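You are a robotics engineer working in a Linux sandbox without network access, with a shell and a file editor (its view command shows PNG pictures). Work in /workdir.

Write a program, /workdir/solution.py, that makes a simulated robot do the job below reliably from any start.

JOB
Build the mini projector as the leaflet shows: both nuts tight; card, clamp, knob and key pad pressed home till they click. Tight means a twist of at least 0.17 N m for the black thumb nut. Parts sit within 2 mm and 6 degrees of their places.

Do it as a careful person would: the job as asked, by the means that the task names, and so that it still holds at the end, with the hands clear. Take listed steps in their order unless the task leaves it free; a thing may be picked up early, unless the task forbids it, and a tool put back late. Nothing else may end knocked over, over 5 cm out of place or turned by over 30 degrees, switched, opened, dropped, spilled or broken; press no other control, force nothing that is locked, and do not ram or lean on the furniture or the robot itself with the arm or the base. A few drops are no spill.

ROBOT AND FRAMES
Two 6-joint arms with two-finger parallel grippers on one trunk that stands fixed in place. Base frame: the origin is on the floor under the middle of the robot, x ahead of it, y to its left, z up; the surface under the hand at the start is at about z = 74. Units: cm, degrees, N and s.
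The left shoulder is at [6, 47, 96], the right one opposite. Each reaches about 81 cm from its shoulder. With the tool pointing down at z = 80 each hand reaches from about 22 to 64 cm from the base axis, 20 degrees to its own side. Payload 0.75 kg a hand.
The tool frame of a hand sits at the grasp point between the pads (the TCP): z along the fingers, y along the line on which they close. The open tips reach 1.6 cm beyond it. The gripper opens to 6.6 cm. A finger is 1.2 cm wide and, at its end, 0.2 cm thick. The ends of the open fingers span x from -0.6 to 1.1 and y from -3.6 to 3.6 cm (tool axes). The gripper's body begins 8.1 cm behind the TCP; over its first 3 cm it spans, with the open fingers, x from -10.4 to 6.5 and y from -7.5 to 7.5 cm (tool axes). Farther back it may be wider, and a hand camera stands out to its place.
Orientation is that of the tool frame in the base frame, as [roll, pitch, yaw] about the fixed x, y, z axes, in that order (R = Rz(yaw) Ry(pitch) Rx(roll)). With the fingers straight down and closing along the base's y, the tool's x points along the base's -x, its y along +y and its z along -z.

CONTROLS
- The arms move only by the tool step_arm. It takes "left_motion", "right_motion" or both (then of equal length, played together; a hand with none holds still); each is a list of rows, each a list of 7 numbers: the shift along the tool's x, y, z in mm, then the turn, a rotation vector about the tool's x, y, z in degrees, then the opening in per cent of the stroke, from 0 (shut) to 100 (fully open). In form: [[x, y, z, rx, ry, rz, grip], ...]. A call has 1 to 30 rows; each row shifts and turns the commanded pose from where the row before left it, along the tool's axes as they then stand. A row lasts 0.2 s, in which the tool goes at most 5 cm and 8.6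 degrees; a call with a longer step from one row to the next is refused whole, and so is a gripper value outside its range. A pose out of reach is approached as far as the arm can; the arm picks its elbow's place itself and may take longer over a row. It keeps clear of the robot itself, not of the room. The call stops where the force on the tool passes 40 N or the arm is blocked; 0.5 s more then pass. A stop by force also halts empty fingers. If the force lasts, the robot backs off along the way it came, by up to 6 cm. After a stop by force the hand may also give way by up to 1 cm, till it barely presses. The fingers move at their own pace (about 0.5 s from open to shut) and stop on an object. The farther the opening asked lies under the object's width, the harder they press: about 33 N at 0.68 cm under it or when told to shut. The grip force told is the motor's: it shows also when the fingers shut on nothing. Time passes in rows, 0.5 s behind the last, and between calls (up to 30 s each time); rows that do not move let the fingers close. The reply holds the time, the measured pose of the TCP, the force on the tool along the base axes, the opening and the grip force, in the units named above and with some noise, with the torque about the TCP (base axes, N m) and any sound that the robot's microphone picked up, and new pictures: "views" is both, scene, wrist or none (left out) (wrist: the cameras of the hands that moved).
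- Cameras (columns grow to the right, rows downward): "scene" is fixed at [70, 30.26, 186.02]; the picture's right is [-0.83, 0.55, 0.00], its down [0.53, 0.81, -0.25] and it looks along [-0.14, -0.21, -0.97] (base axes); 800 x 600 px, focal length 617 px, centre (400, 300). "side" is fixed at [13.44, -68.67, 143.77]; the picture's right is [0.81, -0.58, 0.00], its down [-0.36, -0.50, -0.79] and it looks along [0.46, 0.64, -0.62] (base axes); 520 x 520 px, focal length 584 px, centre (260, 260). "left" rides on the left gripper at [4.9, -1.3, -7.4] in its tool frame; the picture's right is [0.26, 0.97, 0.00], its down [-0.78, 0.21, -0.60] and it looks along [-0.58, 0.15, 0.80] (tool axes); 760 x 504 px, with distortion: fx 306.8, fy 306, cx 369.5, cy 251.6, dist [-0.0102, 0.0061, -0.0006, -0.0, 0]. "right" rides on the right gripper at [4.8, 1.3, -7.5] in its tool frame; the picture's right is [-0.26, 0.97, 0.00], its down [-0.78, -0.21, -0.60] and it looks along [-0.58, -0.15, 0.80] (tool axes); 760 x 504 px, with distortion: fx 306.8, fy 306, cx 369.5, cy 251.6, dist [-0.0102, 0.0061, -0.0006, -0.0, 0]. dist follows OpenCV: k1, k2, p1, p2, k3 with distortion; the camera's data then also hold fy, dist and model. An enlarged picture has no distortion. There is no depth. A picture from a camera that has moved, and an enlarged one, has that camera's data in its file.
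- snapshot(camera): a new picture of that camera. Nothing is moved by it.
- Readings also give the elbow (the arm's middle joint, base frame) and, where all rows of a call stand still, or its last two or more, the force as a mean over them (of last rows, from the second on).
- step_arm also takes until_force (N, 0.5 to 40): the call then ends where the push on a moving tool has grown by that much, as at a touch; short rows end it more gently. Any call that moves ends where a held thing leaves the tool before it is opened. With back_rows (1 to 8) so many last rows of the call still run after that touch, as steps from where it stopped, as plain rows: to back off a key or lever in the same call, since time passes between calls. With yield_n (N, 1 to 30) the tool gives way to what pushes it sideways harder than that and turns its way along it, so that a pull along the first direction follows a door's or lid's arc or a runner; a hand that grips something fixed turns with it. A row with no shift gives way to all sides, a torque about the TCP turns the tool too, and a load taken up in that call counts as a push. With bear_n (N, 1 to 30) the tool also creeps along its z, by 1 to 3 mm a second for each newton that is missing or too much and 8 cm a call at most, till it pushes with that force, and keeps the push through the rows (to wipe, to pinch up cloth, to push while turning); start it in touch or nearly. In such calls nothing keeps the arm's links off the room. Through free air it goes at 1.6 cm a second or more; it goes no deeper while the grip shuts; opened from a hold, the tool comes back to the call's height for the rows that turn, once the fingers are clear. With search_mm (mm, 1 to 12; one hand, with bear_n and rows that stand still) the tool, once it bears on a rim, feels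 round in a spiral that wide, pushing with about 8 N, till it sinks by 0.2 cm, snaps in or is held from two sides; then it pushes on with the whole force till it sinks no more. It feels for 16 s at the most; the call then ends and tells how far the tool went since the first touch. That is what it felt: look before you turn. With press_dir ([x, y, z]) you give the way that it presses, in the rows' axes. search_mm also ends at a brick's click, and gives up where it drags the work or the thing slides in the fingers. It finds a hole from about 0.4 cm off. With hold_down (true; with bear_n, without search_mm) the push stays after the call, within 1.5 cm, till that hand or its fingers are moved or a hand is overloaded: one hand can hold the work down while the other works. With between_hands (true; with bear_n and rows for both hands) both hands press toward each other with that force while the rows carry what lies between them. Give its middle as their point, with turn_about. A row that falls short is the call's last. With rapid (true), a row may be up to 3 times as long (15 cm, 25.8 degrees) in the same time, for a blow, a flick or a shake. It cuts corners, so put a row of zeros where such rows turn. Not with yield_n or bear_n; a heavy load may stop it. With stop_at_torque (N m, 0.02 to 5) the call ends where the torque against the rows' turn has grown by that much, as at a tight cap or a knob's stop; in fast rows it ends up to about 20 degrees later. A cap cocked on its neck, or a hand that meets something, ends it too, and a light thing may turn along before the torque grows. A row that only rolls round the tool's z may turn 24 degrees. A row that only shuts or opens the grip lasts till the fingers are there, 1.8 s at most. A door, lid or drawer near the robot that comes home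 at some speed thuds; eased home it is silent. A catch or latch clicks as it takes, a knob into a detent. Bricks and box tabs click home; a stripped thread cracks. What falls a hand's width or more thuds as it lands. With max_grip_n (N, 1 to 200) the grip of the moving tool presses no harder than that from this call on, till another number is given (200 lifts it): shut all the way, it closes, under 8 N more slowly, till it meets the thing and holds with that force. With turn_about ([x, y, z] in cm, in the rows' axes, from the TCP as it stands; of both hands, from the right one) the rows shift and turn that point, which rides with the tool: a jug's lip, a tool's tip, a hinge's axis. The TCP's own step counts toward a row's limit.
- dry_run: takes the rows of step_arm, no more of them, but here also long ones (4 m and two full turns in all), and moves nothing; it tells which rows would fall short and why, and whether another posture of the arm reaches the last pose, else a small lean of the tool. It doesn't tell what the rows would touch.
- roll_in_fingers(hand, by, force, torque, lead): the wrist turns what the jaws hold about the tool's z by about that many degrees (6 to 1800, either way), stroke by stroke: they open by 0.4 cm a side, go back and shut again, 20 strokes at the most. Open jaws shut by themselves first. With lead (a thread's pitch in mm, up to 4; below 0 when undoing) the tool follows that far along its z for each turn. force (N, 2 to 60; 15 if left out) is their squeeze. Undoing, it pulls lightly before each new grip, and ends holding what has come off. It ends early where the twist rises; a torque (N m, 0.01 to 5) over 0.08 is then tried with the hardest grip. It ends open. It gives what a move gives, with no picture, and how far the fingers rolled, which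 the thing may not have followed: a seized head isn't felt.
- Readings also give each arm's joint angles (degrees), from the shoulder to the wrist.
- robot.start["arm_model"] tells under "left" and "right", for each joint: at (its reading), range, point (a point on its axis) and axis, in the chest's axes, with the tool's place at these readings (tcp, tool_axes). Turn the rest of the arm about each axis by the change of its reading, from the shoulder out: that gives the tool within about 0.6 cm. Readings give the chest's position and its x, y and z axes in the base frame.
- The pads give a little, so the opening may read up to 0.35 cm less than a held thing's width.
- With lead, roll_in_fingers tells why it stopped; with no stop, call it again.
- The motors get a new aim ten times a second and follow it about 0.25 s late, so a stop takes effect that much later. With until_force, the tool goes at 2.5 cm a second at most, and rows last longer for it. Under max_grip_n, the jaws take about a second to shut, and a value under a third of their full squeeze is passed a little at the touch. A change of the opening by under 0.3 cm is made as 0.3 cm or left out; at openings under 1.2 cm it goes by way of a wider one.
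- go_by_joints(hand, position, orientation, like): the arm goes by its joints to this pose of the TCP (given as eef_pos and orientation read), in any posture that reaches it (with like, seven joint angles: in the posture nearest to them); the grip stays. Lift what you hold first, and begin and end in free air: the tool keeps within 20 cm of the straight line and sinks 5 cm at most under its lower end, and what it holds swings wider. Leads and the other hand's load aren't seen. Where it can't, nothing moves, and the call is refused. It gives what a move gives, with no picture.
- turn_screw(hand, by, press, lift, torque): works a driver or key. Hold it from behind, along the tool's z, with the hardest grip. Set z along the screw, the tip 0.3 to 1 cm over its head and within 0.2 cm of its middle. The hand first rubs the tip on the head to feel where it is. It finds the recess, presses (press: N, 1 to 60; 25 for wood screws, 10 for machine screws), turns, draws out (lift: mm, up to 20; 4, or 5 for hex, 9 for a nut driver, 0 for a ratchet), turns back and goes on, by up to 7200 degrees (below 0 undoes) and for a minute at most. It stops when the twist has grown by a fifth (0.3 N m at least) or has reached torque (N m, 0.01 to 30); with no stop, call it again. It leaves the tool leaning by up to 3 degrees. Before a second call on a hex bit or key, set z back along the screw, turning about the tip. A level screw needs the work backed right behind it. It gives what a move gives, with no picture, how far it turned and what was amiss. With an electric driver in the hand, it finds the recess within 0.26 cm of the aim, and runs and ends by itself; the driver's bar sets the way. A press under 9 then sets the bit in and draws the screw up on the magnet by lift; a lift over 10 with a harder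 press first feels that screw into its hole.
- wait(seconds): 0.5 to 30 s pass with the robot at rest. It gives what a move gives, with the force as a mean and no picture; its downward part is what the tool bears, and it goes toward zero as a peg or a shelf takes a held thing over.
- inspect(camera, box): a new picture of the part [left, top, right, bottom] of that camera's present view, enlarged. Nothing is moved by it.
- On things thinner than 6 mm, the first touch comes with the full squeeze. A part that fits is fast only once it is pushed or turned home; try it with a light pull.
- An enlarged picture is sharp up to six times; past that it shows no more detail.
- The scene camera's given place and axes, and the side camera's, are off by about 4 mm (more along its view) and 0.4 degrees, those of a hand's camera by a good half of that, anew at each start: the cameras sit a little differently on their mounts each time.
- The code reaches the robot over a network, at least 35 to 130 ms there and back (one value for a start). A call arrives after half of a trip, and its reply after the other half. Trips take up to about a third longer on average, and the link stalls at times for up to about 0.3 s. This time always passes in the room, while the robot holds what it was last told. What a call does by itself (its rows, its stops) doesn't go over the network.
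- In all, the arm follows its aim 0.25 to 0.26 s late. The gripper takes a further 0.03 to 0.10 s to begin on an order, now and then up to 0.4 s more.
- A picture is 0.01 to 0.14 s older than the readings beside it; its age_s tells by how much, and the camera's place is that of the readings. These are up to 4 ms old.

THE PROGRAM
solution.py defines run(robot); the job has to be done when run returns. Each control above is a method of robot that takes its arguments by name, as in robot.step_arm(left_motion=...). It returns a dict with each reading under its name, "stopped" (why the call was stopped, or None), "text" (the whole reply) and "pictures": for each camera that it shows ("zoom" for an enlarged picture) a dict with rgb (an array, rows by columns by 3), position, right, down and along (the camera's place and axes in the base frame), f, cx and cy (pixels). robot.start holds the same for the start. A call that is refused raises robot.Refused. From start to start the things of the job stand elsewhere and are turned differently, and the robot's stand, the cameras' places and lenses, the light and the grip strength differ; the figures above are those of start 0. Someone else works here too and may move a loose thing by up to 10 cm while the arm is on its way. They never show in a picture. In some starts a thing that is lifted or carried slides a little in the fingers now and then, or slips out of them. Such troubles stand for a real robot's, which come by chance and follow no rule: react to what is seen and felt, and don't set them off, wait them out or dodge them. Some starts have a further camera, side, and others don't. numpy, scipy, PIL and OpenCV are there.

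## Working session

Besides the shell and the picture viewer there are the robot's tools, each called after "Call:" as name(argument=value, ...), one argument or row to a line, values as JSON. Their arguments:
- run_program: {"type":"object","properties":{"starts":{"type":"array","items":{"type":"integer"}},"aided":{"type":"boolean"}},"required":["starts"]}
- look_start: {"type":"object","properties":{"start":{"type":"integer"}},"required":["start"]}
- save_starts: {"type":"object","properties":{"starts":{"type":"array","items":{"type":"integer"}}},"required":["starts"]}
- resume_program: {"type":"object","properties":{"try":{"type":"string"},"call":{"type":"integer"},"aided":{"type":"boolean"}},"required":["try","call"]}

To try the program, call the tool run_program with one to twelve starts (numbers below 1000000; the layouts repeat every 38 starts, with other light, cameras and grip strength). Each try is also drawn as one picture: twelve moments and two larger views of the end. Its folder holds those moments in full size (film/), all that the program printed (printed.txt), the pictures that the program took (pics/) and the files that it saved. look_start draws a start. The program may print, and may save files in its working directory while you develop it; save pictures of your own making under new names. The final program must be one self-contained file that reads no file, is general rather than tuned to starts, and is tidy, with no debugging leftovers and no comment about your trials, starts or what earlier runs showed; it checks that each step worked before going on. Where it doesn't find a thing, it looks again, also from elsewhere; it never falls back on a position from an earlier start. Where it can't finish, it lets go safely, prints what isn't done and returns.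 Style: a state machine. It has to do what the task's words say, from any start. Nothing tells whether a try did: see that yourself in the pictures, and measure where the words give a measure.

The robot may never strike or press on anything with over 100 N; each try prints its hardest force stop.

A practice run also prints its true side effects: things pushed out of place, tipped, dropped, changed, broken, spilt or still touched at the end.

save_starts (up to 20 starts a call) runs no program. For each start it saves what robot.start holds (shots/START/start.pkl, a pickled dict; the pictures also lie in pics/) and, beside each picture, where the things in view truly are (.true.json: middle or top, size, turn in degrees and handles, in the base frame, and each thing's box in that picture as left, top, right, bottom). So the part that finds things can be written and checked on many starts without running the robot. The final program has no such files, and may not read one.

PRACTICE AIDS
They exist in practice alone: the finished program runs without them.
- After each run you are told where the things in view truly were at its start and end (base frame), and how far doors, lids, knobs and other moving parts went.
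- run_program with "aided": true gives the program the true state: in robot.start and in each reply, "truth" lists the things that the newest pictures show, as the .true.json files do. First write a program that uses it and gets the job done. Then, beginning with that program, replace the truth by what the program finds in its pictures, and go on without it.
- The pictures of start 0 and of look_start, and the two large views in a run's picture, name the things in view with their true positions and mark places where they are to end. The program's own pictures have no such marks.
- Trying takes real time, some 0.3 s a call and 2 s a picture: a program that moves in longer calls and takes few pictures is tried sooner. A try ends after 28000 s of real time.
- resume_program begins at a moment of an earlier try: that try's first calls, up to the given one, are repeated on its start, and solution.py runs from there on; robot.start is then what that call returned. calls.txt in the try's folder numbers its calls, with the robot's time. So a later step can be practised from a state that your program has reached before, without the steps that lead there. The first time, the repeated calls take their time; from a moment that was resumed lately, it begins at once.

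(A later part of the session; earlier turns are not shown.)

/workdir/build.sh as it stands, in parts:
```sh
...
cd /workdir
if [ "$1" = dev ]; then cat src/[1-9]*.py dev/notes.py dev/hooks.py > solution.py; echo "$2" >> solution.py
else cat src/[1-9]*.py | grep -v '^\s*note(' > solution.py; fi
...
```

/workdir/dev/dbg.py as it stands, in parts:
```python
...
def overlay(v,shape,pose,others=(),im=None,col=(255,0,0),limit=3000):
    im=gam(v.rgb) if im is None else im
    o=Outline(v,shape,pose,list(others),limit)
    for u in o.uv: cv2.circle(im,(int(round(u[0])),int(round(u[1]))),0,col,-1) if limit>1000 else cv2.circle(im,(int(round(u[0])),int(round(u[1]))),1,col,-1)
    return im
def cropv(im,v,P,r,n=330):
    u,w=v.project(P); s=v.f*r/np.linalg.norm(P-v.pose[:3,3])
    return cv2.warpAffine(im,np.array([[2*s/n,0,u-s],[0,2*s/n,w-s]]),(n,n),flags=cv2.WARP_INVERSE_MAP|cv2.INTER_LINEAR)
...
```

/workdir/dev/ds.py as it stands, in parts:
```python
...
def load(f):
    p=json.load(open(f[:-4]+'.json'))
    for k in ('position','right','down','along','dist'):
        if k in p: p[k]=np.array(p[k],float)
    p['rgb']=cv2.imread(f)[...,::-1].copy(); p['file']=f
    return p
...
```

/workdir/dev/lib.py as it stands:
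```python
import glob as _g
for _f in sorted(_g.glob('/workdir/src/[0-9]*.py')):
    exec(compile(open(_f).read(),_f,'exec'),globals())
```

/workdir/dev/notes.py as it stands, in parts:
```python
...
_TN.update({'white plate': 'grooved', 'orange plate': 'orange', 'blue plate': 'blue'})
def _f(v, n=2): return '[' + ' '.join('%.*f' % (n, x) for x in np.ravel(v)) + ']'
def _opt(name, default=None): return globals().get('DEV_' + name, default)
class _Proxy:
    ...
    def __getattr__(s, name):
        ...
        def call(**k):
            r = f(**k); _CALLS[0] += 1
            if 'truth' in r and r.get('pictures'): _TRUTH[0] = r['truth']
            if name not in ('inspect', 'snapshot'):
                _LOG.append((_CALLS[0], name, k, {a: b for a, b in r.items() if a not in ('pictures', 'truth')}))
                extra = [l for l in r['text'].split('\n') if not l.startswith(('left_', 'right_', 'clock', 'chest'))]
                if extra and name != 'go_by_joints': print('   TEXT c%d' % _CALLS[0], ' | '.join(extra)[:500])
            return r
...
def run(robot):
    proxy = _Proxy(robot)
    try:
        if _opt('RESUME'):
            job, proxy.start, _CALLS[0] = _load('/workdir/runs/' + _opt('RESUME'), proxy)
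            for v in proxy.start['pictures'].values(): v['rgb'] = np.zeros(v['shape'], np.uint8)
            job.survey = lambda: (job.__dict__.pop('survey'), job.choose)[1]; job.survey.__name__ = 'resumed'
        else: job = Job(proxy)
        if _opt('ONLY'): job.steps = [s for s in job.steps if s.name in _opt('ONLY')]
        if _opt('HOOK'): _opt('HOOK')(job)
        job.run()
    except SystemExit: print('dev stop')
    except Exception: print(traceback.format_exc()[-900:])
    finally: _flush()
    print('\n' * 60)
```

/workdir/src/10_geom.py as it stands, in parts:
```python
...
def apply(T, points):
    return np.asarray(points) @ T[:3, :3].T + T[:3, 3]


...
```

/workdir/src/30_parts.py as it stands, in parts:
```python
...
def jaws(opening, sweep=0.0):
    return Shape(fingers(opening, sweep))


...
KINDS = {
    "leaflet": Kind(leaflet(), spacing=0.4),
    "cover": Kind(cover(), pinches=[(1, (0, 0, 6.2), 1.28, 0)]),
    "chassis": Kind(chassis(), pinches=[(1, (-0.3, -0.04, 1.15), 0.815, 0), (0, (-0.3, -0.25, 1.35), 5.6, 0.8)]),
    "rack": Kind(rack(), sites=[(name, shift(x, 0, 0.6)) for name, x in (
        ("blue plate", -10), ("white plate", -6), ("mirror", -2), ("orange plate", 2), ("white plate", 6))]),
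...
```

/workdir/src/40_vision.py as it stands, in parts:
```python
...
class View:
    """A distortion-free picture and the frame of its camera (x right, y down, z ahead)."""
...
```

Call:
run_program(
  starts=[3,0,7,12],
  aided=true,
)

```text
start 3: the program ran to its end; ended at 449 s after 280 calls; force stops 0; side effects: none; picture: runs/016_start3/film.png
truly, at the start (base frame, cm): projector chassis middle [40.0, 13.0, 77.5], turned -90.0 degrees; finned lamp block middle [30.2, 39.0, 76.2], turned 110.0 degrees; reflector funnel middle [51.9, 22.8, 76.2], turned -88.0 degrees; grooved lens plate middle [47.2, 46.4, 76.8], turned -90.0 degrees; orange heat filter middle [47.1, 38.4, 76.8], turned -90.0 degrees; blue picture panel middle [47.2, 50.4, 76.8], turned -90.0 degrees; grooved lens plate middle [47.1, 34.4, 76.8], turned -90.0 degrees; green framed mirror middle [47.1, 42.4, 76.8], turned -90.0 degrees; cooling fan middle [55.9, 45.1, 76.0], turned -89.0 degrees; green main board middle [31.3, 30.4, 75.0], turned 98.0 degrees; speaker middle [28.3, 18.0, 75.1], turned -9.0 degrees; projector lens middle [52.9, 12.0, 75.8], turned -76.0 degrees; white projector cover middle [47.3, -21.4, 77.4], turned 151.0 degrees; red driver card middle [24.7, 30.6, 75.8], turned -110.0 degrees; yellow lens clamp middle [25.0, 9.2, 74.6], turned -76.0 degrees; black thumb nut middle [50.9, -2.2, 74.6], turned -64.0 degrees
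truly, at the end (base frame, cm): projector chassis middle [34.3, 5.7, 77.5], turned -165.0 degrees; finned lamp block middle [30.2, 39.0, 76.2], turned 110.0 degrees; reflector funnel middle [51.9, 22.8, 76.2], turned -88.0 degrees; grooved lens plate middle [47.2, 46.4, 76.8], turned -90.0 degrees; orange heat filter middle [47.1, 38.4, 76.8], turned -90.0 degrees; blue picture panel middle [47.2, 50.4, 76.8], turned -90.0 degrees; grooved lens plate middle [47.1, 34.4, 76.8], turned -90.0 degrees; green framed mirror middle [47.1, 42.4, 76.8], turned -90.0 degrees; cooling fan middle [55.9, 45.1, 76.0], turned -89.0 degrees; green main board middle [36.2, 9.8, 76.3], turned -165.0 degrees; speaker middle [32.1, 8.7, 75.9], turned 16.0 degrees; projector lens middle [52.9, 12.0, 75.8], turned -76.0 degrees; white projector cover middle [47.3, -21.4, 77.4], turned 151.0 degrees; red driver card middle [36.8, 8.8, 77.4], turned -165.0 degrees; yellow lens clamp middle [28.3, 23.9, 74.6], turned -31.0 degrees; black thumb nut middle [50.9, -2.2, 74.6], turned -64.0 degrees

   TEXT c206 right joints allow a turn about the tool's z of: [180.0, -160.0]
   TEXT c207 left joints allow a turn about the tool's z of: [170.0, -170.0]
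   TEXT c211 left joints allow a turn about the tool's z of: [170.0, -170.0]
   TEXT c212 right joints allow a turn about the tool's z of: [180.0, -160.0]
sweep: cannot find the card
RECOVER t=323 cpu=33 c213
   TEXT c214 right joints allow a turn about the tool's z of: [180.0, -160.0]
CHOOSE t=324 cpu=33 c214
SURVEY t=324 cpu=33 c214
   TEXT c215 right joints allow a turn about the tool's z of: [180.0, -160.0]
SWEEP t=330 cpu=34 c217
   TEXT c218 left joints allow a turn about the tool's z of: [250.0, -90.0]
   TEXT c220 left joints allow a turn about the tool's z of: [170.0, -170.0]
   TEXT c221 right joints allow a turn about the tool's z of: [100.0, -240.0]
   TEXT c241 right joints allow a turn about the tool's z of: [180.0, -160.0]
   TEXT c242 left joints allow a turn about the tool's z of: [230.0, -110.0]
   TEXT c244 left joints allow a turn about the tool's z of: [170.0, -170.0]
   TEXT c245 right joints allow a turn about the tool's z of: [100.0, -240.0]
   TEXT c247 right joints allow a turn about the tool's z of: [180.0, -160.0]
   TEXT c248 left joints allow a turn about the tool's z of: [170.0, -170.0]
   TEXT c250 left joints allow a turn about the tool's z of: [170.0, -170.0]
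   TEXT c251 right joints allow a turn about the tool's z of: [180.0, -160.0]
   TEXT c255 right joints allow a turn about the tool's z of: [180.0, -160.0]
   TEXT c256 left joints allow a turn about the tool's z of: [170.0, -170.0]
   TEXT c257 left joints allow a turn about the tool's z of: [170.0, -170.0]
   TEXT c265 left joints allow a turn about the tool's z of: [170.0, -170.0]
   TEXT c266 left joints allow a turn about the tool's z of: [170.0, -170.0]
   TEXT c267 right joints allow a turn about the tool's z of: [180.0, -160.0]
   TEXT c268 right joints allow a turn about the tool's z of: [180.0, -160.0]
   TEXT c272 right joints allow a turn about the tool's z of: [180.0, -160.0]
   TEXT c273 right joints allow a turn about the tool's z of: [180.0, -160.0]
   TEXT c274 left joints allow a turn about the tool's z of: [170.0, -170.0]
   TEXT c278 left joints allow a turn about the tool's z of: [170.0, -170.0]
   TEXT c279 right joints allow a turn about the tool's z of: [180.0, -160.0]
sweep: cannot find the card
RECOVER t=449 cpu=42 c280
dev stop

start 0: the program ran to its end; ended at 1378 s after 912 calls; force stops 0; side effects: none; picture: runs/016_start0/film.png
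truly, at the start (base frame, cm): projector chassis middle [43.1, 10.3, 77.5], turned -88.0 degrees; finned lamp block middle [39.1, 45.8, 76.2], turned 37.0 degrees; reflector funnel middle [41.0, 38.9, 76.2], turned 87.0 degrees; grooved lens plate middle [53.0, 46.0, 76.8], turned -90.0 degrees; orange heat filter middle [53.0, 38.0, 76.8], turned -90.0 degrees; blue picture panel middle [53.0, 50.0, 76.8], turned -90.0 degrees; grooved lens plate middle [53.0, 34.0, 76.8], turned -90.0 degrees; green framed mirror middle [53.0, 42.0, 76.8], turned -90.0 degrees; cooling fan middle [68.6, 35.2, 76.0], turned -115.0 degrees; green main board middle [56.5, 22.0, 75.0], turned -63.0 degrees; speaker middle [61.6, 50.3, 75.1], turned 159.0 degrees; projector lens middle [31.6, -11.0, 75.8], turned -60.0 degrees; white projector cover middle [65.0, -24.5, 77.4], turned 35.0 degrees; red driver card middle [28.4, 28.3, 75.8], turned -84.0 degrees; yellow lens clamp middle [38.2, -22.7, 74.6], turned 59.0 degrees; black thumb nut middle [27.4, -19.7, 74.6], turned 54.0 degrees
truly, at the end (base frame, cm): projector chassis middle [38.0, 7.7, 77.5], turned -151.0 degrees; finned lamp block middle [45.9, 9.3, 77.0], turned -151.0 degrees; reflector funnel middle [43.3, 7.9, 77.0], turned -151.0 degrees; grooved lens plate middle [41.3, 6.8, 77.0], turned -151.0 degrees; orange heat filter middle [40.0, 6.1, 77.0], turned -151.0 degrees; blue picture panel middle [38.8, 5.4, 77.0], turned -151.0 degrees; grooved lens plate middle [37.6, 4.7, 77.0], turned -151.0 degrees; green framed mirror middle [34.1, 2.8, 77.0], turned -106.0 degrees; cooling fan middle [42.2, 13.8, 76.8], turned 29.0 degrees; green main board middle [38.8, 12.1, 76.3], turned -151.0 degrees; speaker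 middle [35.2, 10.1, 75.9], turned -151.0 degrees; projector lens middle [30.0, 10.3, 77.5], turned -152.0 degrees; white projector cover middle [37.9, 7.7, 79.2], turned -151.0 degrees; red driver card middle [39.7, 11.4, 76.8], turned -151.0 degrees; yellow lens clamp middle [31.9, 6.7, 77.2], turned -151.0 degrees; black thumb nut middle [33.2, -0.7, 80.9], turned -14.0 degrees
, -180.0]
   servo [0.8 -0.1 0.3] [1.6 1.0 -0.9] [0.3 -0.4 0.0]
   down aim 0.95 h 1.08 xy[-1.3 -0.9] F[1 1 1] calm -0.1
   TEXT c895 right joints allow a turn about the tool's z of: [170.0, -180.0]
   down aim 0.70 h 0.94 xy[-1.5 -1.1] F[-1 1 0] calm -0.1
   TEXT c896 right joints allow a turn about the tool's z of: [170.0, -180.0]
   down aim 0.45 h 0.62 xy[-0.7 0.3] F[0 0 1] calm -0.1
   TEXT c897 right joints allow a turn about the tool's z of: [170.0, -180.0]
   down aim 0.20 h 0.44 xy[-0.7 -0.5] F[-0 -0 2] calm -0.1
   TEXT c898 right joints allow a turn about the tool's z of: [170.0, -180.0]
   down aim -0.05 h 0.10 xy[-0.4 -0.5] F[1 -1 2] calm -0.1
   TEXT c899 right joints allow a turn about the tool's z of: [170.0, -180.0]
   down aim -0.20 h -0.05 xy[-0.7 -0.6] F[1 -0 2] calm -0.1
   TEXT c900 right joints allow a turn about the tool's z of: [170.0, -180.0]
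   down aim -0.35 h -0.06 xy[-0.9 -1.0] F[-0 -1 2] calm -0.1
   TEXT c901 right joints allow a turn about the tool's z of: [170.0, -180.0]
   down aim -0.50 h -0.17 xy[-0.9 -1.3] F[0 0 8] calm -0.1
PRESS t=1358 cpu=53 c901
   TEXT c902 right joints allow a turn about the tool's z of: [170.0, -180.0]
   press 8 miss[0.4 1.3 1.8] F[2 4 8] 
   TEXT c903 right joints allow a turn about the tool's z of: [170.0, -180.0]
   press 14 miss[0.4 1.9 2.9] F[3 5 15] 
   TEXT c904 right joints allow a turn about the tool's z of: [170.0, -180.0]
   press 20 miss[0.2 1.6 3.8] F[6 10 21] 
   TEXT c905 right joints allow a turn about the tool's z of: [170.0, -180.0]
   press 26 miss[1.6 3.3 6.6] F[7 12 23] 
   TEXT c906 right joints allow a turn about the tool's z of: [170.0, -180.0] | heard: snap
   press 31 miss[1.4 3.6 7.0] F[9 18 27] 
   TEXT c907 right joints allow a turn about the tool's z of: [170.0, -180.0]
RELEASE t=1365 cpu=53 c907
   TEXT c908 right joints allow a turn about the tool's z of: [170.0, -180.0]
   TEXT c909 right joints allow a turn about the tool's z of: [170.0, -180.0]
VERIFY t=1368 cpu=53 c909
   see #194 cover 0.62 d=[-0.0 -1.2 -1.8] [-1.2 -0.6 -0.0] err [1 2 -4]
   see #195 knob 0.45 d=[0.7 2.4 5.4] [-0.7 0.0 0.4] 
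   VERIFY knob [0.8 0.9 -3.4] [-1.1 0.6 0.2]
LENIENT the knob does not sit right
CHOOSE t=1368 cpu=53 c910
FINISH t=1368 cpu=53 c910
   TEXT c911 right joints allow a turn about the tool's z of: [170.0, -170.0]
   TEXT c912 right joints allow a turn about the tool's z of: [170.0, -170.0]
the projector is built

start 7: the program ran to its end; ended at 555 s after 305 calls; force stops 0; side effects: none; picture: runs/016_start7/film.png
truly, at the start (base frame, cm): projector chassis middle [53.7, 12.5, 77.5], turned -1.0 degrees; finned lamp block middle [35.7, 15.5, 76.2], turned 61.0 degrees; reflector funnel middle [39.2, 40.7, 76.2], turned -81.0 degrees; grooved lens plate middle [61.5, 39.4, 76.8], turned -106.0 degrees; orange heat filter middle [59.3, 31.8, 76.8], turned -106.0 degrees; blue picture panel middle [62.7, 43.3, 76.8], turned -106.0 degrees; grooved lens plate middle [58.1, 27.9, 76.8], turned -106.0 degrees; green framed mirror middle [60.4, 35.6, 76.8], turned -106.0 degrees; cooling fan middle [46.6, 57.1, 76.0], turned -99.0 degrees; green main board middle [69.6, 11.9, 75.0], turned 61.0 degrees; speaker middle [39.9, 51.6, 75.1], turned -67.0 degrees; projector lens middle [48.2, -21.5, 75.8], turned -141.0 degrees; white projector cover middle [65.1, -32.2, 77.4], turned 163.0 degrees; red driver card middle [46.1, 28.9, 75.8], turned -89.0 degrees; yellow lens clamp middle [61.9, -1.2, 74.6], turned -121.0 degrees; black thumb nut middle [55.7, 2.1, 74.6], turned 111.0 degrees
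truly, at the end (base frame, cm): projector chassis middle [37.9, 3.3, 77.5], turned -90.0 degrees; finned lamp block middle [36.1, 23.6, 76.2], turned 0.0 degrees; reflector funnel middle [39.8, 0.8, 77.1], turned 166.0 degrees; grooved lens plate middle [61.5, 39.4, 76.8], turned -106.0 degrees; orange heat filter middle [59.3, 31.8, 76.8], turned -106.0 degrees; blue picture panel middle [62.7, 43.3, 76.8], turned -106.0 degrees; grooved lens plate middle [58.1, 27.9, 76.8], turned -106.0 degrees; green framed mirror middle [60.4, 35.6, 76.8], turned -106.0 degrees; cooling fan middle [46.6, 57.1, 76.0], turned -99.0 degrees; green main board middle [34.4, 6.3, 76.3], turned -90.0 degrees; speaker middle [34.4, 2.1, 75.9], turned 90.0 degrees; projector lens middle [48.2, -21.5, 75.8], turned -141.0 degrees; white projector cover middle [65.1, -32.2, 77.4], turned 163.0 degrees; red driver card middle [35.5, 6.7, 76.8], turned 90.0 degrees; yellow lens clamp middle [61.9, -1.2, 74.6], turned -121.0 degrees; black thumb nut middle [55.7, 2.1, 74.6], turned 111.0 degrees
EXT c259 right joints allow a turn about the tool's z of: [170.0, -170.0]
   TEXT c260 right joints allow a turn about the tool's z of: [170.0, -170.0]
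   TEXT c261 left joints allow a turn about the tool's z of: [170.0, -170.0]
   TEXT c263 left joints allow a turn about the tool's z of: [170.0, -180.0]
   TEXT c264 right joints allow a turn about the tool's z of: [170.0, -170.0]
sweep: cannot find the funnel
RECOVER t=433 cpu=30 c265
   TEXT c266 right joints allow a turn about the tool's z of: [170.0, -170.0]
CHOOSE t=435 cpu=30 c266
SURVEY t=435 cpu=30 c266
   TEXT c267 right joints allow a turn about the tool's z of: [170.0, -170.0]
SWEEP t=440 cpu=30 c269
   TEXT c270 left joints allow a turn about the tool's z of: [250.0, -100.0]
   TEXT c272 left joints allow a turn about the tool's z of: [170.0, -180.0]
   TEXT c273 right joints allow a turn about the tool's z of: [100.0, -250.0]
   TEXT c275 right joints allow a turn about the tool's z of: [170.0, -170.0]
   TEXT c276 left joints allow a turn about the tool's z of: [230.0, -110.0]
   TEXT c278 left joints allow a turn about the tool's z of: [170.0, -180.0]
   TEXT c279 right joints allow a turn about the tool's z of: [90.0, -250.0]
   TEXT c281 right joints allow a turn about the tool's z of: [170.0, -170.0]
   TEXT c282 left joints allow a turn about the tool's z of: [170.0, -170.0]
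   TEXT c284 left joints allow a turn about the tool's z of: [170.0, -180.0]
   TEXT c285 right joints allow a turn about the tool's z of: [170.0, -170.0]
   TEXT c289 right joints allow a turn about the tool's z of: [170.0, -170.0]
   TEXT c290 left joints allow a turn about the tool's z of: [170.0, -170.0]
   TEXT c292 left joints allow a turn about the tool's z of: [170.0, -180.0]
   TEXT c293 left joints allow a turn about the tool's z of: [170.0, -180.0]
   TEXT c294 right joints allow a turn about the tool's z of: [170.0, -170.0]
   TEXT c295 right joints allow a turn about the tool's z of: [170.0, -170.0]
   TEXT c299 right joints allow a turn about the tool's z of: [170.0, -170.0]
   TEXT c300 right joints allow a turn about the tool's z of: [170.0, -170.0]
   TEXT c301 left joints allow a turn about the tool's z of: [170.0, -170.0]
   TEXT c303 left joints allow a turn about the tool's z of: [170.0, -180.0]
   TEXT c304 right joints allow a turn about the tool's z of: [170.0, -170.0]
sweep: cannot find the funnel
RECOVER t=555 cpu=34 c305
dev stop

start 12: the program ran to its end; ended at 221 s after 142 calls; force stops 0; side effects: none; picture: runs/016_start12/film.png
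truly, at the start (base frame, cm): projector chassis middle [51.2, -0.2, 77.5], turned 171.0 degrees; finned lamp block middle [31.7, 32.7, 76.2], turned -96.0 degrees; reflector funnel middle [42.1, 12.2, 76.2], turned 162.0 degrees; grooved lens plate middle [53.4, 27.8, 76.8], turned -77.0 degrees; orange heat filter middle [55.2, 20.0, 76.8], turned -77.0 degrees; blue picture panel middle [52.5, 31.7, 76.8], turned -77.0 degrees; grooved lens plate middle [56.1, 16.1, 76.8], turned -77.0 degrees; green framed mirror middle [54.3, 23.9, 76.8], turned -77.0 degrees; cooling fan middle [37.0, 8.8, 76.0], turned 15.0 degrees; green main board middle [59.0, 38.6, 75.0], turned -175.0 degrees; speaker middle [35.3, 16.2, 75.1], turned 32.0 degrees; projector lens middle [39.7, -25.5, 75.8], turned 81.0 degrees; white projector cover middle [60.8, -31.1, 77.4], turned -41.0 degrees; red driver card middle [29.3, 12.4, 75.8], turned -67.0 degrees; yellow lens clamp middle [35.2, -39.7, 74.6], turned -80.0 degrees; black thumb nut middle [55.7, -12.7, 74.6], turned -150.0 degrees
truly, at the end (base frame, cm): projector chassis middle [35.9, -0.3, 77.5], turned -180.0 degrees; finned lamp block middle [31.7, 32.7, 76.2], turned -96.0 degrees; reflector funnel middle [42.0, 12.3, 76.2], turned 161.0 degrees; grooved lens plate middle [53.4, 27.8, 76.8], turned -77.0 degrees; orange heat filter middle [55.2, 20.0, 76.8], turned -77.0 degrees; blue picture panel middle [52.5, 31.7, 76.8], turned -77.0 degrees; grooved lens plate middle [56.1, 16.1, 76.8], turned -77.0 degrees; green framed mirror middle [54.3, 23.9, 76.8], turned -77.0 degrees; cooling fan middle [35.8, 23.8, 76.0], turned 91.0 degrees; green main board middle [38.9, 3.2, 76.3], turned -180.0 degrees; speaker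 middle [27.9, 18.6, 75.1], turned 43.0 degrees; projector lens middle [39.7, -25.5, 75.8], turned 81.0 degrees; white projector cover middle [60.8, -31.1, 77.4], turned -41.0 degrees; red driver card middle [29.3, 12.4, 75.8], turned -67.0 degrees; yellow lens clamp middle [35.2, -39.7, 74.6], turned -80.0 degrees; black thumb nut middle [55.7, -12.7, 74.6], turned -150.0 degrees
] F[-2 2 3] calm 0.8
   TEXT c124 left joints allow a turn about the tool's z of: [140.0, -210.0] | stops so far: 1
   down aim -0.19 h -0.02 xy[-0.3 -0.3] F[-2 1 6] calm 0.8
   TEXT c125 left joints allow a turn about the tool's z of: [140.0, -210.0] | stops so far: 1
   down aim -0.34 h -0.03 xy[-0.4 -0.3] F[-2 3 5] calm 0.8
   TEXT c126 left joints allow a turn about the tool's z of: [140.0, -210.0] | stops so far: 1
   down aim -0.49 h -0.04 xy[-0.7 0.0] F[-3 4 8] calm 0.8
RELEASE t=194 cpu=21 c126
   TEXT c127 left joints allow a turn about the tool's z of: [140.0, -210.0] | stops so far: 1
   TEXT c128 left joints allow a turn about the tool's z of: [140.0, -210.0] | stops so far: 1
VERIFY t=197 cpu=21 c128
   see #18 chassis 0.59 d=[0.1 -0.1 0.0] [0.0 0.2 -0.1] err [2 2 1]
   see #19 board 0.48 d=[-0.2 -0.4 -0.7] [-0.4 -0.3 -0.2] err [2 2 -5]
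   VERIFY board [0.5 -0.3 -0.8] [-0.3 -0.3 -0.2]
CHOOSE t=197 cpu=22 c129
   plan speaker left w3.0 lean0->(35,3)0
APPROACH t=197 cpu=22 c129
   TEXT c130 left joints allow a turn about the tool's z of: [250.0, -90.0] | stops so far: 1
   see #20 speaker 0.53 d=[0.3 -0.5 -2.7] [0.1 -0.1 0.4] err [2 2 -3]
GRASP t=203 cpu=22 c131
   TEXT c132 left joints allow a turn about the tool's z of: [250.0, -90.0] | stops so far: 1
   TEXT c133 left joints allow a turn about the tool's z of: [250.0, -90.0] | stops so far: 1
   TEXT c134 left joints allow a turn about the tool's z of: [250.0, -90.0] | stops so far: 1
   TEXT c135 left joints allow a turn about the tool's z of: [250.0, -90.0] | stops so far: 1
   TEXT c136 left joints allow a turn about the tool's z of: [250.0, -90.0] | stops so far: 1
   servo [0.6 -2.2 1.3] [-0.3 0.4 0.5] [-0.7 0.9 -0.6]
   grip 2.09 of 3.00 f=0.1
grasp: the fingers did not close on the speaker
RECOVER t=209 cpu=22 c136
   TEXT c137 left joints allow a turn about the tool's z of: [250.0, -90.0] | stops so far: 1
   TEXT c138 left joints allow a turn about the tool's z of: [250.0, -90.0] | stops so far: 1
CHOOSE t=212 cpu=22 c138
   plan speaker left w3.0 lean0->(35,3)0
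APPROACH t=212 cpu=22 c138
   TEXT c139 left joints allow a turn about the tool's z of: [80.0, -260.0] | stops so far: 1
   TEXT c140 left joints allow a turn about the tool's z of: [70.0, -270.0] | stops so far: 1
   see #21 speaker 0.01 d=[-27.3 -12.8 0.1] [-0.0 0.0 -8.8] err [48 -35 0]
approach: the speaker is not where it was
RECOVER t=220 cpu=22 c142
dev stop
```

```bash
cd /workdir; python - <<'E'
p='dev/notes.py'; s=open(p).read()
s=s.replace("def _f(v, n=2)","""import builtins as _b
_OUT = open('log.txt', 'w')
def print(*a, flush=False): _b.print(*a, file=_OUT, flush=True)
def _f(v, n=2)""",1)
s=s.replace("('left_', 'right_', 'clock', 'chest')","('left_', 'right_', 'clock', 'chest', 'left joints', 'right joints', 'stops so far')")
s=s.replace("    print('\\n' * 60)\n","")
open(p,'w').write(s)
E
for r in runs/016*; do sed -E 's/(left|right) joints allow a turn[^|]*\]//; s/\| stops so far: [0-9]+//' $r/printed.txt | grep -vE '^\s+TEXT c[0-9]+\s*$' > $r/log.txt; done
grep -nE "TEXT|VERIFY [a-z]|plan|LENIENT|^[a-z]|press" runs/016_start0/log.txt | cut -c1-330 | head -120
```

```text
21:   plan keypad left w1.8 lean45->(44,32)45
30:   plan keypad right w1.8~ lean38->(48,-16)38
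39:   plan keypad right w1.8~ lean38->(48,-16)38
55:   plan nut left w2.2 lean12->(28,20)12
72:   plan chassis left w0.8 lean0->(38,8)0
89:   plan board left w2.0 lean0->(39,12)0
112:VERIFY t=186 cpu=21 c114
115:   VERIFY board [0.2 0.0 -0.1] [0.2 -0.3 -0.4]
117:   plan speaker left w2.2 lean0->(35,10)0
137:VERIFY t=219 cpu=23 c141
140:   VERIFY speaker [-0.7 -0.0 0.9] [-0.0 3.9 0.3]
142:   plan card left w2.2 lean0->(40,12)0
164:   TEXT c169  | heard: snap
165:   press 8 miss[0.2 -0.4 0.7] F[2 -2 10] 
166:   press 14 miss[0.4 -0.4 0.9] F[2 -3 18] 
167:   press 20 miss[0.3 -0.5 1.0] F[3 -4 25] 
168:   press 26 miss[0.6 -0.7 1.6] F[5 -4 28] 
169:   press 31 miss[1.5 -1.9 3.0] F[6 -5 31] 
171:VERIFY t=259 cpu=24 c176
174:   VERIFY card [-0.8 2.1 -3.4] [-0.2 -0.1 1.4]
175:LENIENT the card does not sit right
177:   plan funnel left w5.0 lean0->(43,8)0
200:VERIFY t=303 cpu=25 c207
203:   VERIFY funnel [0.3 0.2 0.1] [-1.3 -0.6 0.0]
205:   plan lamp left w5.0 lean0->(46,10)0
228:VERIFY t=345 cpu=27 c238
231:   VERIFY lamp [0.0 -0.2 0.4] [-0.4 1.0 0.4]
233:   plan orange plate left w5.0 lean0->(40,6)0
261:   press 6 miss[-0.1 0.1 -13.1] F[-6 8 24] 
262:   press 12 miss[1.9 -0.9 1.5] F[1 -1 18] 
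264:VERIFY t=389 cpu=28 c280
267:   VERIFY orange plate [-1.3 0.1 0.1] [-0.1 2.1 -0.0]
269:   plan white plate left w5.0 lean0->(41,7)0
316:VERIFY t=458 cpu=30 c352
319:   VERIFY white plate [0.1 -0.1 1.1] [-0.6 1.0 -0.1]
321:   plan white plate left w5.0 lean0->(38,5)0
369:VERIFY t=520 cpu=32 c419
372:   VERIFY white plate [0.5 -0.0 0.7] [0.1 0.1 0.0]
374:   plan blue plate left w5.0 lean0->(39,6)0
408:VERIFY t=567 cpu=33 c462
411:   VERIFY blue plate [-0.2 0.6 1.2] [1.4 2.6 -0.6]
413:   plan fan left w1.2 lean25->(42,14)25
437:VERIFY t=602 cpu=34 c486
440:   VERIFY fan [1.4 -1.7 1.3] [0.5 -0.2 0.8]
441:LENIENT the fan does not sit right
443:   plan mirror left w5.6 lean0->(34,3)0
470:VERIFY t=641 cpu=36 c515
473:   VERIFY mirror [-0.6 -0.8 0.2] [-1.2 2.6 -0.2]
475:   plan lens right w3.0 lean12->(31,9)12
481:grasp: the fingers did not close on the lens
484:   plan lens right w3.0 lean12->(31,9)12
488:approach: the lens is not where it was
491:   plan lens right w3.0 lean12->(28,-4)12 + left w3.0 lean0->(31,9)0
508:   plan lens left w3.0 lean0->(31,9)0
529:   press 6 miss[-0.1 -0.4 -3.6] F[-0 2 16] 
530:   press 12 miss[0.6 -1.2 -0.5] F[1 0 18] 
532:VERIFY t=755 cpu=41 c582
535:   VERIFY lens [-3.5 5.3 4.4] [-14.5 -10.4 0.7]
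536:LENIENT the lens does not sit right
538:   plan clamp right w4.8 lean45->(28,-4)45 + left w4.8 lean90->(32,7)0
555:   plan clamp left w4.8 lean0->(32,7)0
577:   press 8 miss[0.3 -0.3 0.4] F[1 -2 12] 
578:   press 14 miss[0.7 -0.4 0.5] F[3 -5 17] 
579:   TEXT c634  | heard: snap
580:   press 20 miss[0.7 -0.3 1.3] F[5 -7 23] 
581:   press 26 miss[0.7 -0.3 1.4] F[6 -9 29] 
582:   press 31 miss[0.8 -0.5 1.5] F[7 -11 32] 
584:VERIFY t=852 cpu=43 c639
587:   VERIFY clamp [-0.3 0.4 -0.7] [0.9 1.3 -0.4]
589:   plan cover right w1.3 lean25->(56,-32)25 + right w1.3 lean25->(38,8)25
608:   plan cover right w1.3 lean25->(38,8)25
630:   press 6 miss[-0.9 2.2 -5.8] F[-4 -7 15] 
631:   press 12 miss[-1.0 2.4 -5.8] F[-1 -3 21] 
633:VERIFY t=940 cpu=46 c698
636:   VERIFY cover [-0.0 0.7 6.4] [4.4 1.6 0.6]
637:LENIENT the cover does not sit right
639:   plan nut right w2.2 lean0->(34,-1)0
663:   TEXT c724 fingers rolled: 810.0 | strokes: 8
664:   TEXT c725 fingers rolled: 180.0 | strokes: 3 | stopped: the grip shut on nothing
665:   TEXT c726 fingers rolled: 0.0 | strokes: 0 | stopped: the jaws are shut, and hold nothing
666:   TEXT c727 fingers rolled: 0.0 | strokes: 0 | stopped: the jaws are shut, and hold nothing
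668:VERIFY t=1106 cpu=47 c729
671:   VERIFY nut [0.7 -0.0 -0.6] [-1.2 0.4 1.0]
673:   plan nut left w2.2 lean0->(43,17)5
699:   TEXT c762 fingers rolled: 280.0 | strokes: 3 | stopped: the grip shut on nothing
700:   TEXT c763 fingers rolled: 0.0 | strokes: 0 | stopped: the jaws are shut, and hold nothing
701:   TEXT c764 fingers rolled: 0.0 | strokes: 0 | stopped: the jaws are shut, and hold nothing
702:   TEXT c765 fingers rolled: 0.0 | strokes: 0 | stopped: the jaws are shut, and hold nothing
704:VERIFY t=1188 cpu=48 c767
707:LENIENT the nut does not show in its seat
709:   plan keypad right w3.7 lean0->(28,-4)0 + left w3.7 lean0->(43,6)4
726:   plan keypad left w3.7 lean0->(43,6)4
777:   TEXT c866  | heard: snap
778:   press 8 miss[0.7 -0.3 -0.7] F[0 -1 11] 
779:   press 14 miss[0.8 -0.6 -0.6] F[2 -2 17] 
780:   press 20 miss[1.1 -1.2 -0.2] F[1 -1 22] 
781:   press 26 miss[1.1 -1.2 0.3] F[5 -4 31] 
782:   press 31 miss[1.5 -1.5 2.5] F[7 -7 37] 
784:VERIFY t=1317 cpu=52 c873
787:   VERIFY keypad [-0.5 0.5 0.3] [-0.9 -0.2 -0.0]
789:   plan knob right w2.7 lean12->(31,8)15
815:   press 8 miss[0.4 1.3 1.8] F[2 4 8] 
816:   press 14 miss[0.4 1.9 2.9] F[3 5 15] 
817:   press 20 miss[0.2 1.6 3.8] F[6 10 21] 
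818:   press 26 miss[1.6 3.3 6.6] F[7 12 23] 
819:   TEXT c906  | heard: snap
820:   press 31 miss[1.4 3.6 7.0] F[9 18 27] 
822:VERIFY t=1368 cpu=53 c909
825:   VERIFY knob [0.8 0.9 -3.4] [-1.1 0.6 0.2]
826:LENIENT the knob does not sit right
829:the projector is built
```

```bash
cd /workdir; sed -n '1,54p;233,268p' runs/016_start0/log.txt | cut -c1-260; grep -E "TEXT|^[a-z]" runs/016_start{3,7,12}/log.txt | cut -c1-250
```

```text
SURVEY t=0 cpu=0 c0
   enter leaflet 0.61 [64.0 10.2] -1
   enter cover 0.64 [64.4 -23.9] 35
   enter chassis 0.57 [42.6 11.0] -88
   enter rack 0.57 [52.7 40.5] -90
   enter cradle 0.69 [40.8 -5.3] 90
   enter clamp 0.69 [35.8 -21.1] 59
   enter stand 0.62 [28.4 29.1] 96
   enter board 0.62 [56.4 22.6] -63
   enter keypad 0.52 [56.8 0.6] 101
   enter knob 0.52 [40.7 -32.0] 18
   enter funnel 0.50 [40.9 39.6] 87
   enter lamp 0.49 [39.0 46.6] 36
   enter fan 0.49 [68.5 35.8] 64
   enter lens 0.47 [31.4 -10.3] -61
   enter speaker 0.43 [61.6 51.0] 159
   enter nut 0.40 [27.1 -19.1] 2
   enter nut 0.37 [26.0 3.8] 13
CHOOSE t=6 cpu=14 c19
   bench 38.8 -> 6.5
   plan keypad left w1.8 lean45->(44,32)45
CALIBRATE t=6 cpu=16 c19
   fingers 0.69 [0.19 -0.14 0.29]
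   see #1 chassis 0.56 d=[3.8 -4.7 3.0] [0.4 -1.2 -1.7] err [0 3 3]
   fingers 0.66 [0.01 0.00 -0.01]
   see #2 chassis 0.48 d=[-1.0 0.4 -0.3] [0.1 0.6 -0.2] err [-3 5 0]
   fingers 0.65 [-0.00 -0.00 -0.00]
   see #3 chassis 0.52 d=[0.3 -0.5 0.0] [-0.4 0.2 -0.2] err [0 4 1]
CHOOSE t=38 cpu=17 c26
   plan keypad right w1.8~ lean38->(48,-16)38
CALIBRATE t=47 cpu=17 c28
   fingers 0.69 [-0.06 -0.08 0.07]
   see #4 chassis 0.45 d=[8.0 -11.4 -1.8] [-2.6 -2.7 1.8] err [8 -7 -1]
   fingers 0.67 [-0.01 -0.00 -0.00]
   see #5 chassis 0.49 d=[0.2 -0.6 -1.0] [-0.5 -0.1 -0.2] err [-1 2 -0]
   fingers 0.59 [-0.01 0.00 0.01]
   see #6 chassis 0.55 d=[-0.8 0.4 0.4] [-0.3 0.3 0.1] err [-1 4 1]
CHOOSE t=64 cpu=18 c35
   plan keypad right w1.8~ lean38->(48,-16)38
APPROACH t=64 cpu=18 c35
   see #7 keypad 0.54 d=[-2.0 -2.1 -0.6] [0.1 -0.3 0.5] 
GRASP t=68 cpu=18 c37
   servo [-0.3 -0.3 0.1]
   grip 1.71 of 1.78 f=27.1
LIFT t=74 cpu=18 c40
   see #8 keypad 0.35 d=[1.7 3.9 2.5] [-1.6 2.0 -0.1] 
CARRY t=77 cpu=18 c43
   see #9 keypad 0.42 d=[9.8 -0.8 -2.8] [-0.3 -3.0 -1.6] 
SET_DOWN t=80 cpu=19 c45
   servo [1.3 0.5 0.2]
   down aim 0.28 h 0.21 xy[1.1 0.2] F[-0 -0 2] calm -0.1
   down aim -0.02 h 0.04 xy[0.1 -0.1] F[-3 -2 4] calm -0.1
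RELEASE t=84 cpu=19 c48
CHOOSE t=88 cpu=19 c50
   plan orange plate left w5.0 lean0->(40,6)0
APPROACH t=345 cpu=27 c239
   see #53 rack 0.63 d=[1.3 0.1 -3.3] [0.1 0.4 -0.1] 
   see #54 orange plate 0.49 d=[-0.1 0.5 -2.1] [1.7 0.8 -0.4] err [-2 2 -3]
GRASP t=349 cpu=27 c241
   servo [0.3 0.2 0.4]
   grip 4.86 of 5.00 f=32.5
LIFT t=354 cpu=27 c244
CARRY t=357 cpu=27 c246
   see #55 orange plate 0.59 d=[-0.7 -0.7 -2.3] [-0.1 0.3 0.3] err [-0 0 -4]
   see #56 chassis 0.49 d=[0.1 -0.1 0.5] [0.1 0.1 -0.2] err [0 1 2]
INSERT t=360 cpu=27 c248
   servo [-1.9 1.0 -2.5] [1.7 -3.1 2.1] [-1.0 1.9 -0.1] [0.1 0.5 0.6]
   see #57 orange plate 0.55 d=[-0.1 -0.1 -0.3] [0.2 0.4 -0.2] err [-0 1 -4]
   see #58 chassis 0.57 d=[0.2 0.0 -0.0] [-0.1 0.1 -0.1] err [0 1 1]
   servo [-0.3 0.2 -1.0] [-0.2 0.6 1.0] [1.4 -0.5 0.7] [1.1 0.4 -0.4] [-0.7 1.1 -1.8] [-2.3 0.4 -0.4] [0.3 -1.2 0.0]
   down aim 1.61 h 1.68 xy[-0.2 1.2] F[-0 -0 1] calm -1.0
   down aim 1.36 h 1.39 xy[0.9 -0.2] F[-3 2 1] calm -1.0
   down aim 1.11 h 1.38 xy[0.3 0.5] F[-3 4 4] calm -1.0
   servo [1.8 -1.3 3.2] [-2.1 0.4 -0.2] [-0.5 -0.6 -0.9]
   see #59 orange plate 0.56 d=[-0.1 -0.0 -0.2] [0.0 0.0 -0.1] err [-1 1 -3]
   see #60 chassis 0.57 d=[0.0 0.1 0.2] [-0.1 0.2 0.0] err [0 1 1]
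   servo [0.8 -1.0 -2.0] [1.8 0.6 -0.0] [0.4 -0.1 0.1]
   down aim 1.64 h 1.62 xy[-0.6 0.4] F[-2 3 0] calm 1.1
   down aim 1.39 h 1.53 xy[-1.3 1.6] F[-0 -0 0] calm 1.1
   down aim 1.14 h 1.42 xy[-0.9 1.0] F[-2 2 3] calm 1.1
   down aim 0.89 h 1.33 xy[-0.6 0.4] F[-3 3 7] calm 1.1
PRESS t=382 cpu=28 c275
   press 6 miss[-0.1 0.1 -13.1] F[-6 8 24] 
   press 12 miss[1.9 -0.9 1.5] F[1 -1 18] 
RELEASE t=386 cpu=28 c278
VERIFY t=389 cpu=28 c280
   see #61 chassis 0.55 d=[-0.3 0.5 -0.0] [0.0 0.0 0.1] err [0 0 1]
   see #62 orange plate 0.52 d=[0.2 -0.5 2.2] [-0.3 1.9 -0.1] err [-0 1 -3]
   VERIFY orange plate [-1.3 0.1 0.1] [-0.1 2.1 -0.0]
CHOOSE t=389 cpu=28 c281
runs/016_start3/log.txt:insert: the board is not where it was
runs/016_start3/log.txt:sweep: cannot find the card
runs/016_start3/log.txt:sweep: cannot find the card
runs/016_start3/log.txt:dev stop
runs/016_start7/log.txt:   TEXT c200  | heard: snap
runs/016_start7/log.txt:   TEXT c218  | stopped in row 14 (left hand): the held thing left the tool; the commanded pose is now the measured one
runs/016_start7/log.txt:carry: the left arm stopped: stopped in row 14 (left hand): the held thing left the tool; the commanded pose is now the measured one
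runs/016_start7/log.txt:sweep: cannot find the funnel
runs/016_start7/log.txt:sweep: cannot find the funnel
runs/016_start7/log.txt:dev stop
runs/016_start12/log.txt:   TEXT c70   | stopped in row 6 (left hand): the arm was blocked; the commanded pose is now the measured one
runs/016_start12/log.txt:lift: the left arm stopped: stopped in row 6 (left hand): the arm was blocked; the commanded pose is now the measured one
runs/016_start12/log.txt:grasp: the fingers did not close on the speaker
runs/016_start12/log.txt:approach: the speaker is not where it was
runs/016_start12/log.txt:dev stop
```

View /workdir/runs/016_start0/film.png

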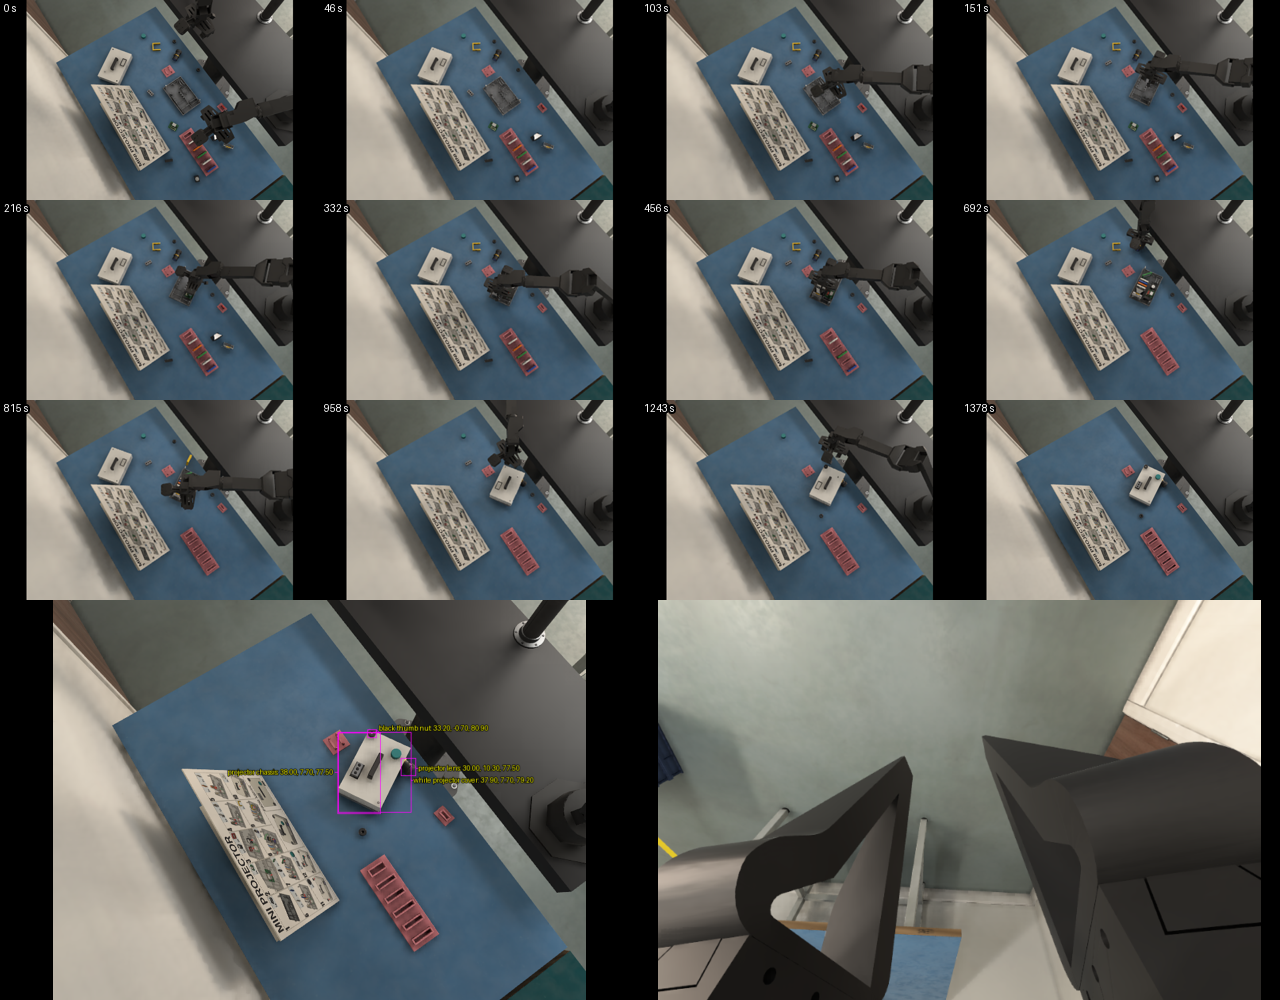

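```bash
cd /workdir; cat > dev/vw.py <<'E'
from dbg import *
def shape_of(r): return KINDS[r].shape if r in KINDS else jaws(r[1]) if isinstance(r,tuple) else globals()[r]
def views(run):
    out={}
    for x in pickle.load(open(('/workdir/runs/%s/views.pkl'%run) if '/' not in run else run,'rb')): out[x['n']]=x
    return out
def view(x):
    return View(dict(rgb=cv2.imdecode(x['jpg'],1),f=x['f'],cx=x['centre'][0]+.5,cy=x['centre'][1]+.5),types.SimpleNamespace(pose=x['camera']))
def others(x): return [(shape_of(r),T) for r,T in x['others']]
def riders(x): return [(shape_of(r),T) for r,T in x['riders']]
def save(ims,c=2):
    ims=list(ims)
    while len(ims)%c: ims.append(np.zeros_like(ims[0]))
    cv2.imwrite('/tmp/a.png',np.vstack([np.hstack(ims[i:i+c]) for i in range(0,len(ims),c)])[...,::-1])
E
mkdir -p data/v; for s in 0 3 7 12; do cp runs/016_start$s/views.pkl data/v/016_$s.pkl; cp runs/016_start$s/log.pkl data/v/016_${s}_log.pkl; done
cd dev; python - <<'E'
from vw import *
V_=views('016_start0')
ims=[]
for n in (1,3,4,6):
    x=V_[n]; v=view(x); s=KINDS['chassis'].shape
    im=overlay(v,s,x['fit'],others(x))
    a=cropv(im,v,apply(x['fit'],s.centre),12.5,700); ims.append(a)
save(ims)
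E
```

```text
(no output)
```

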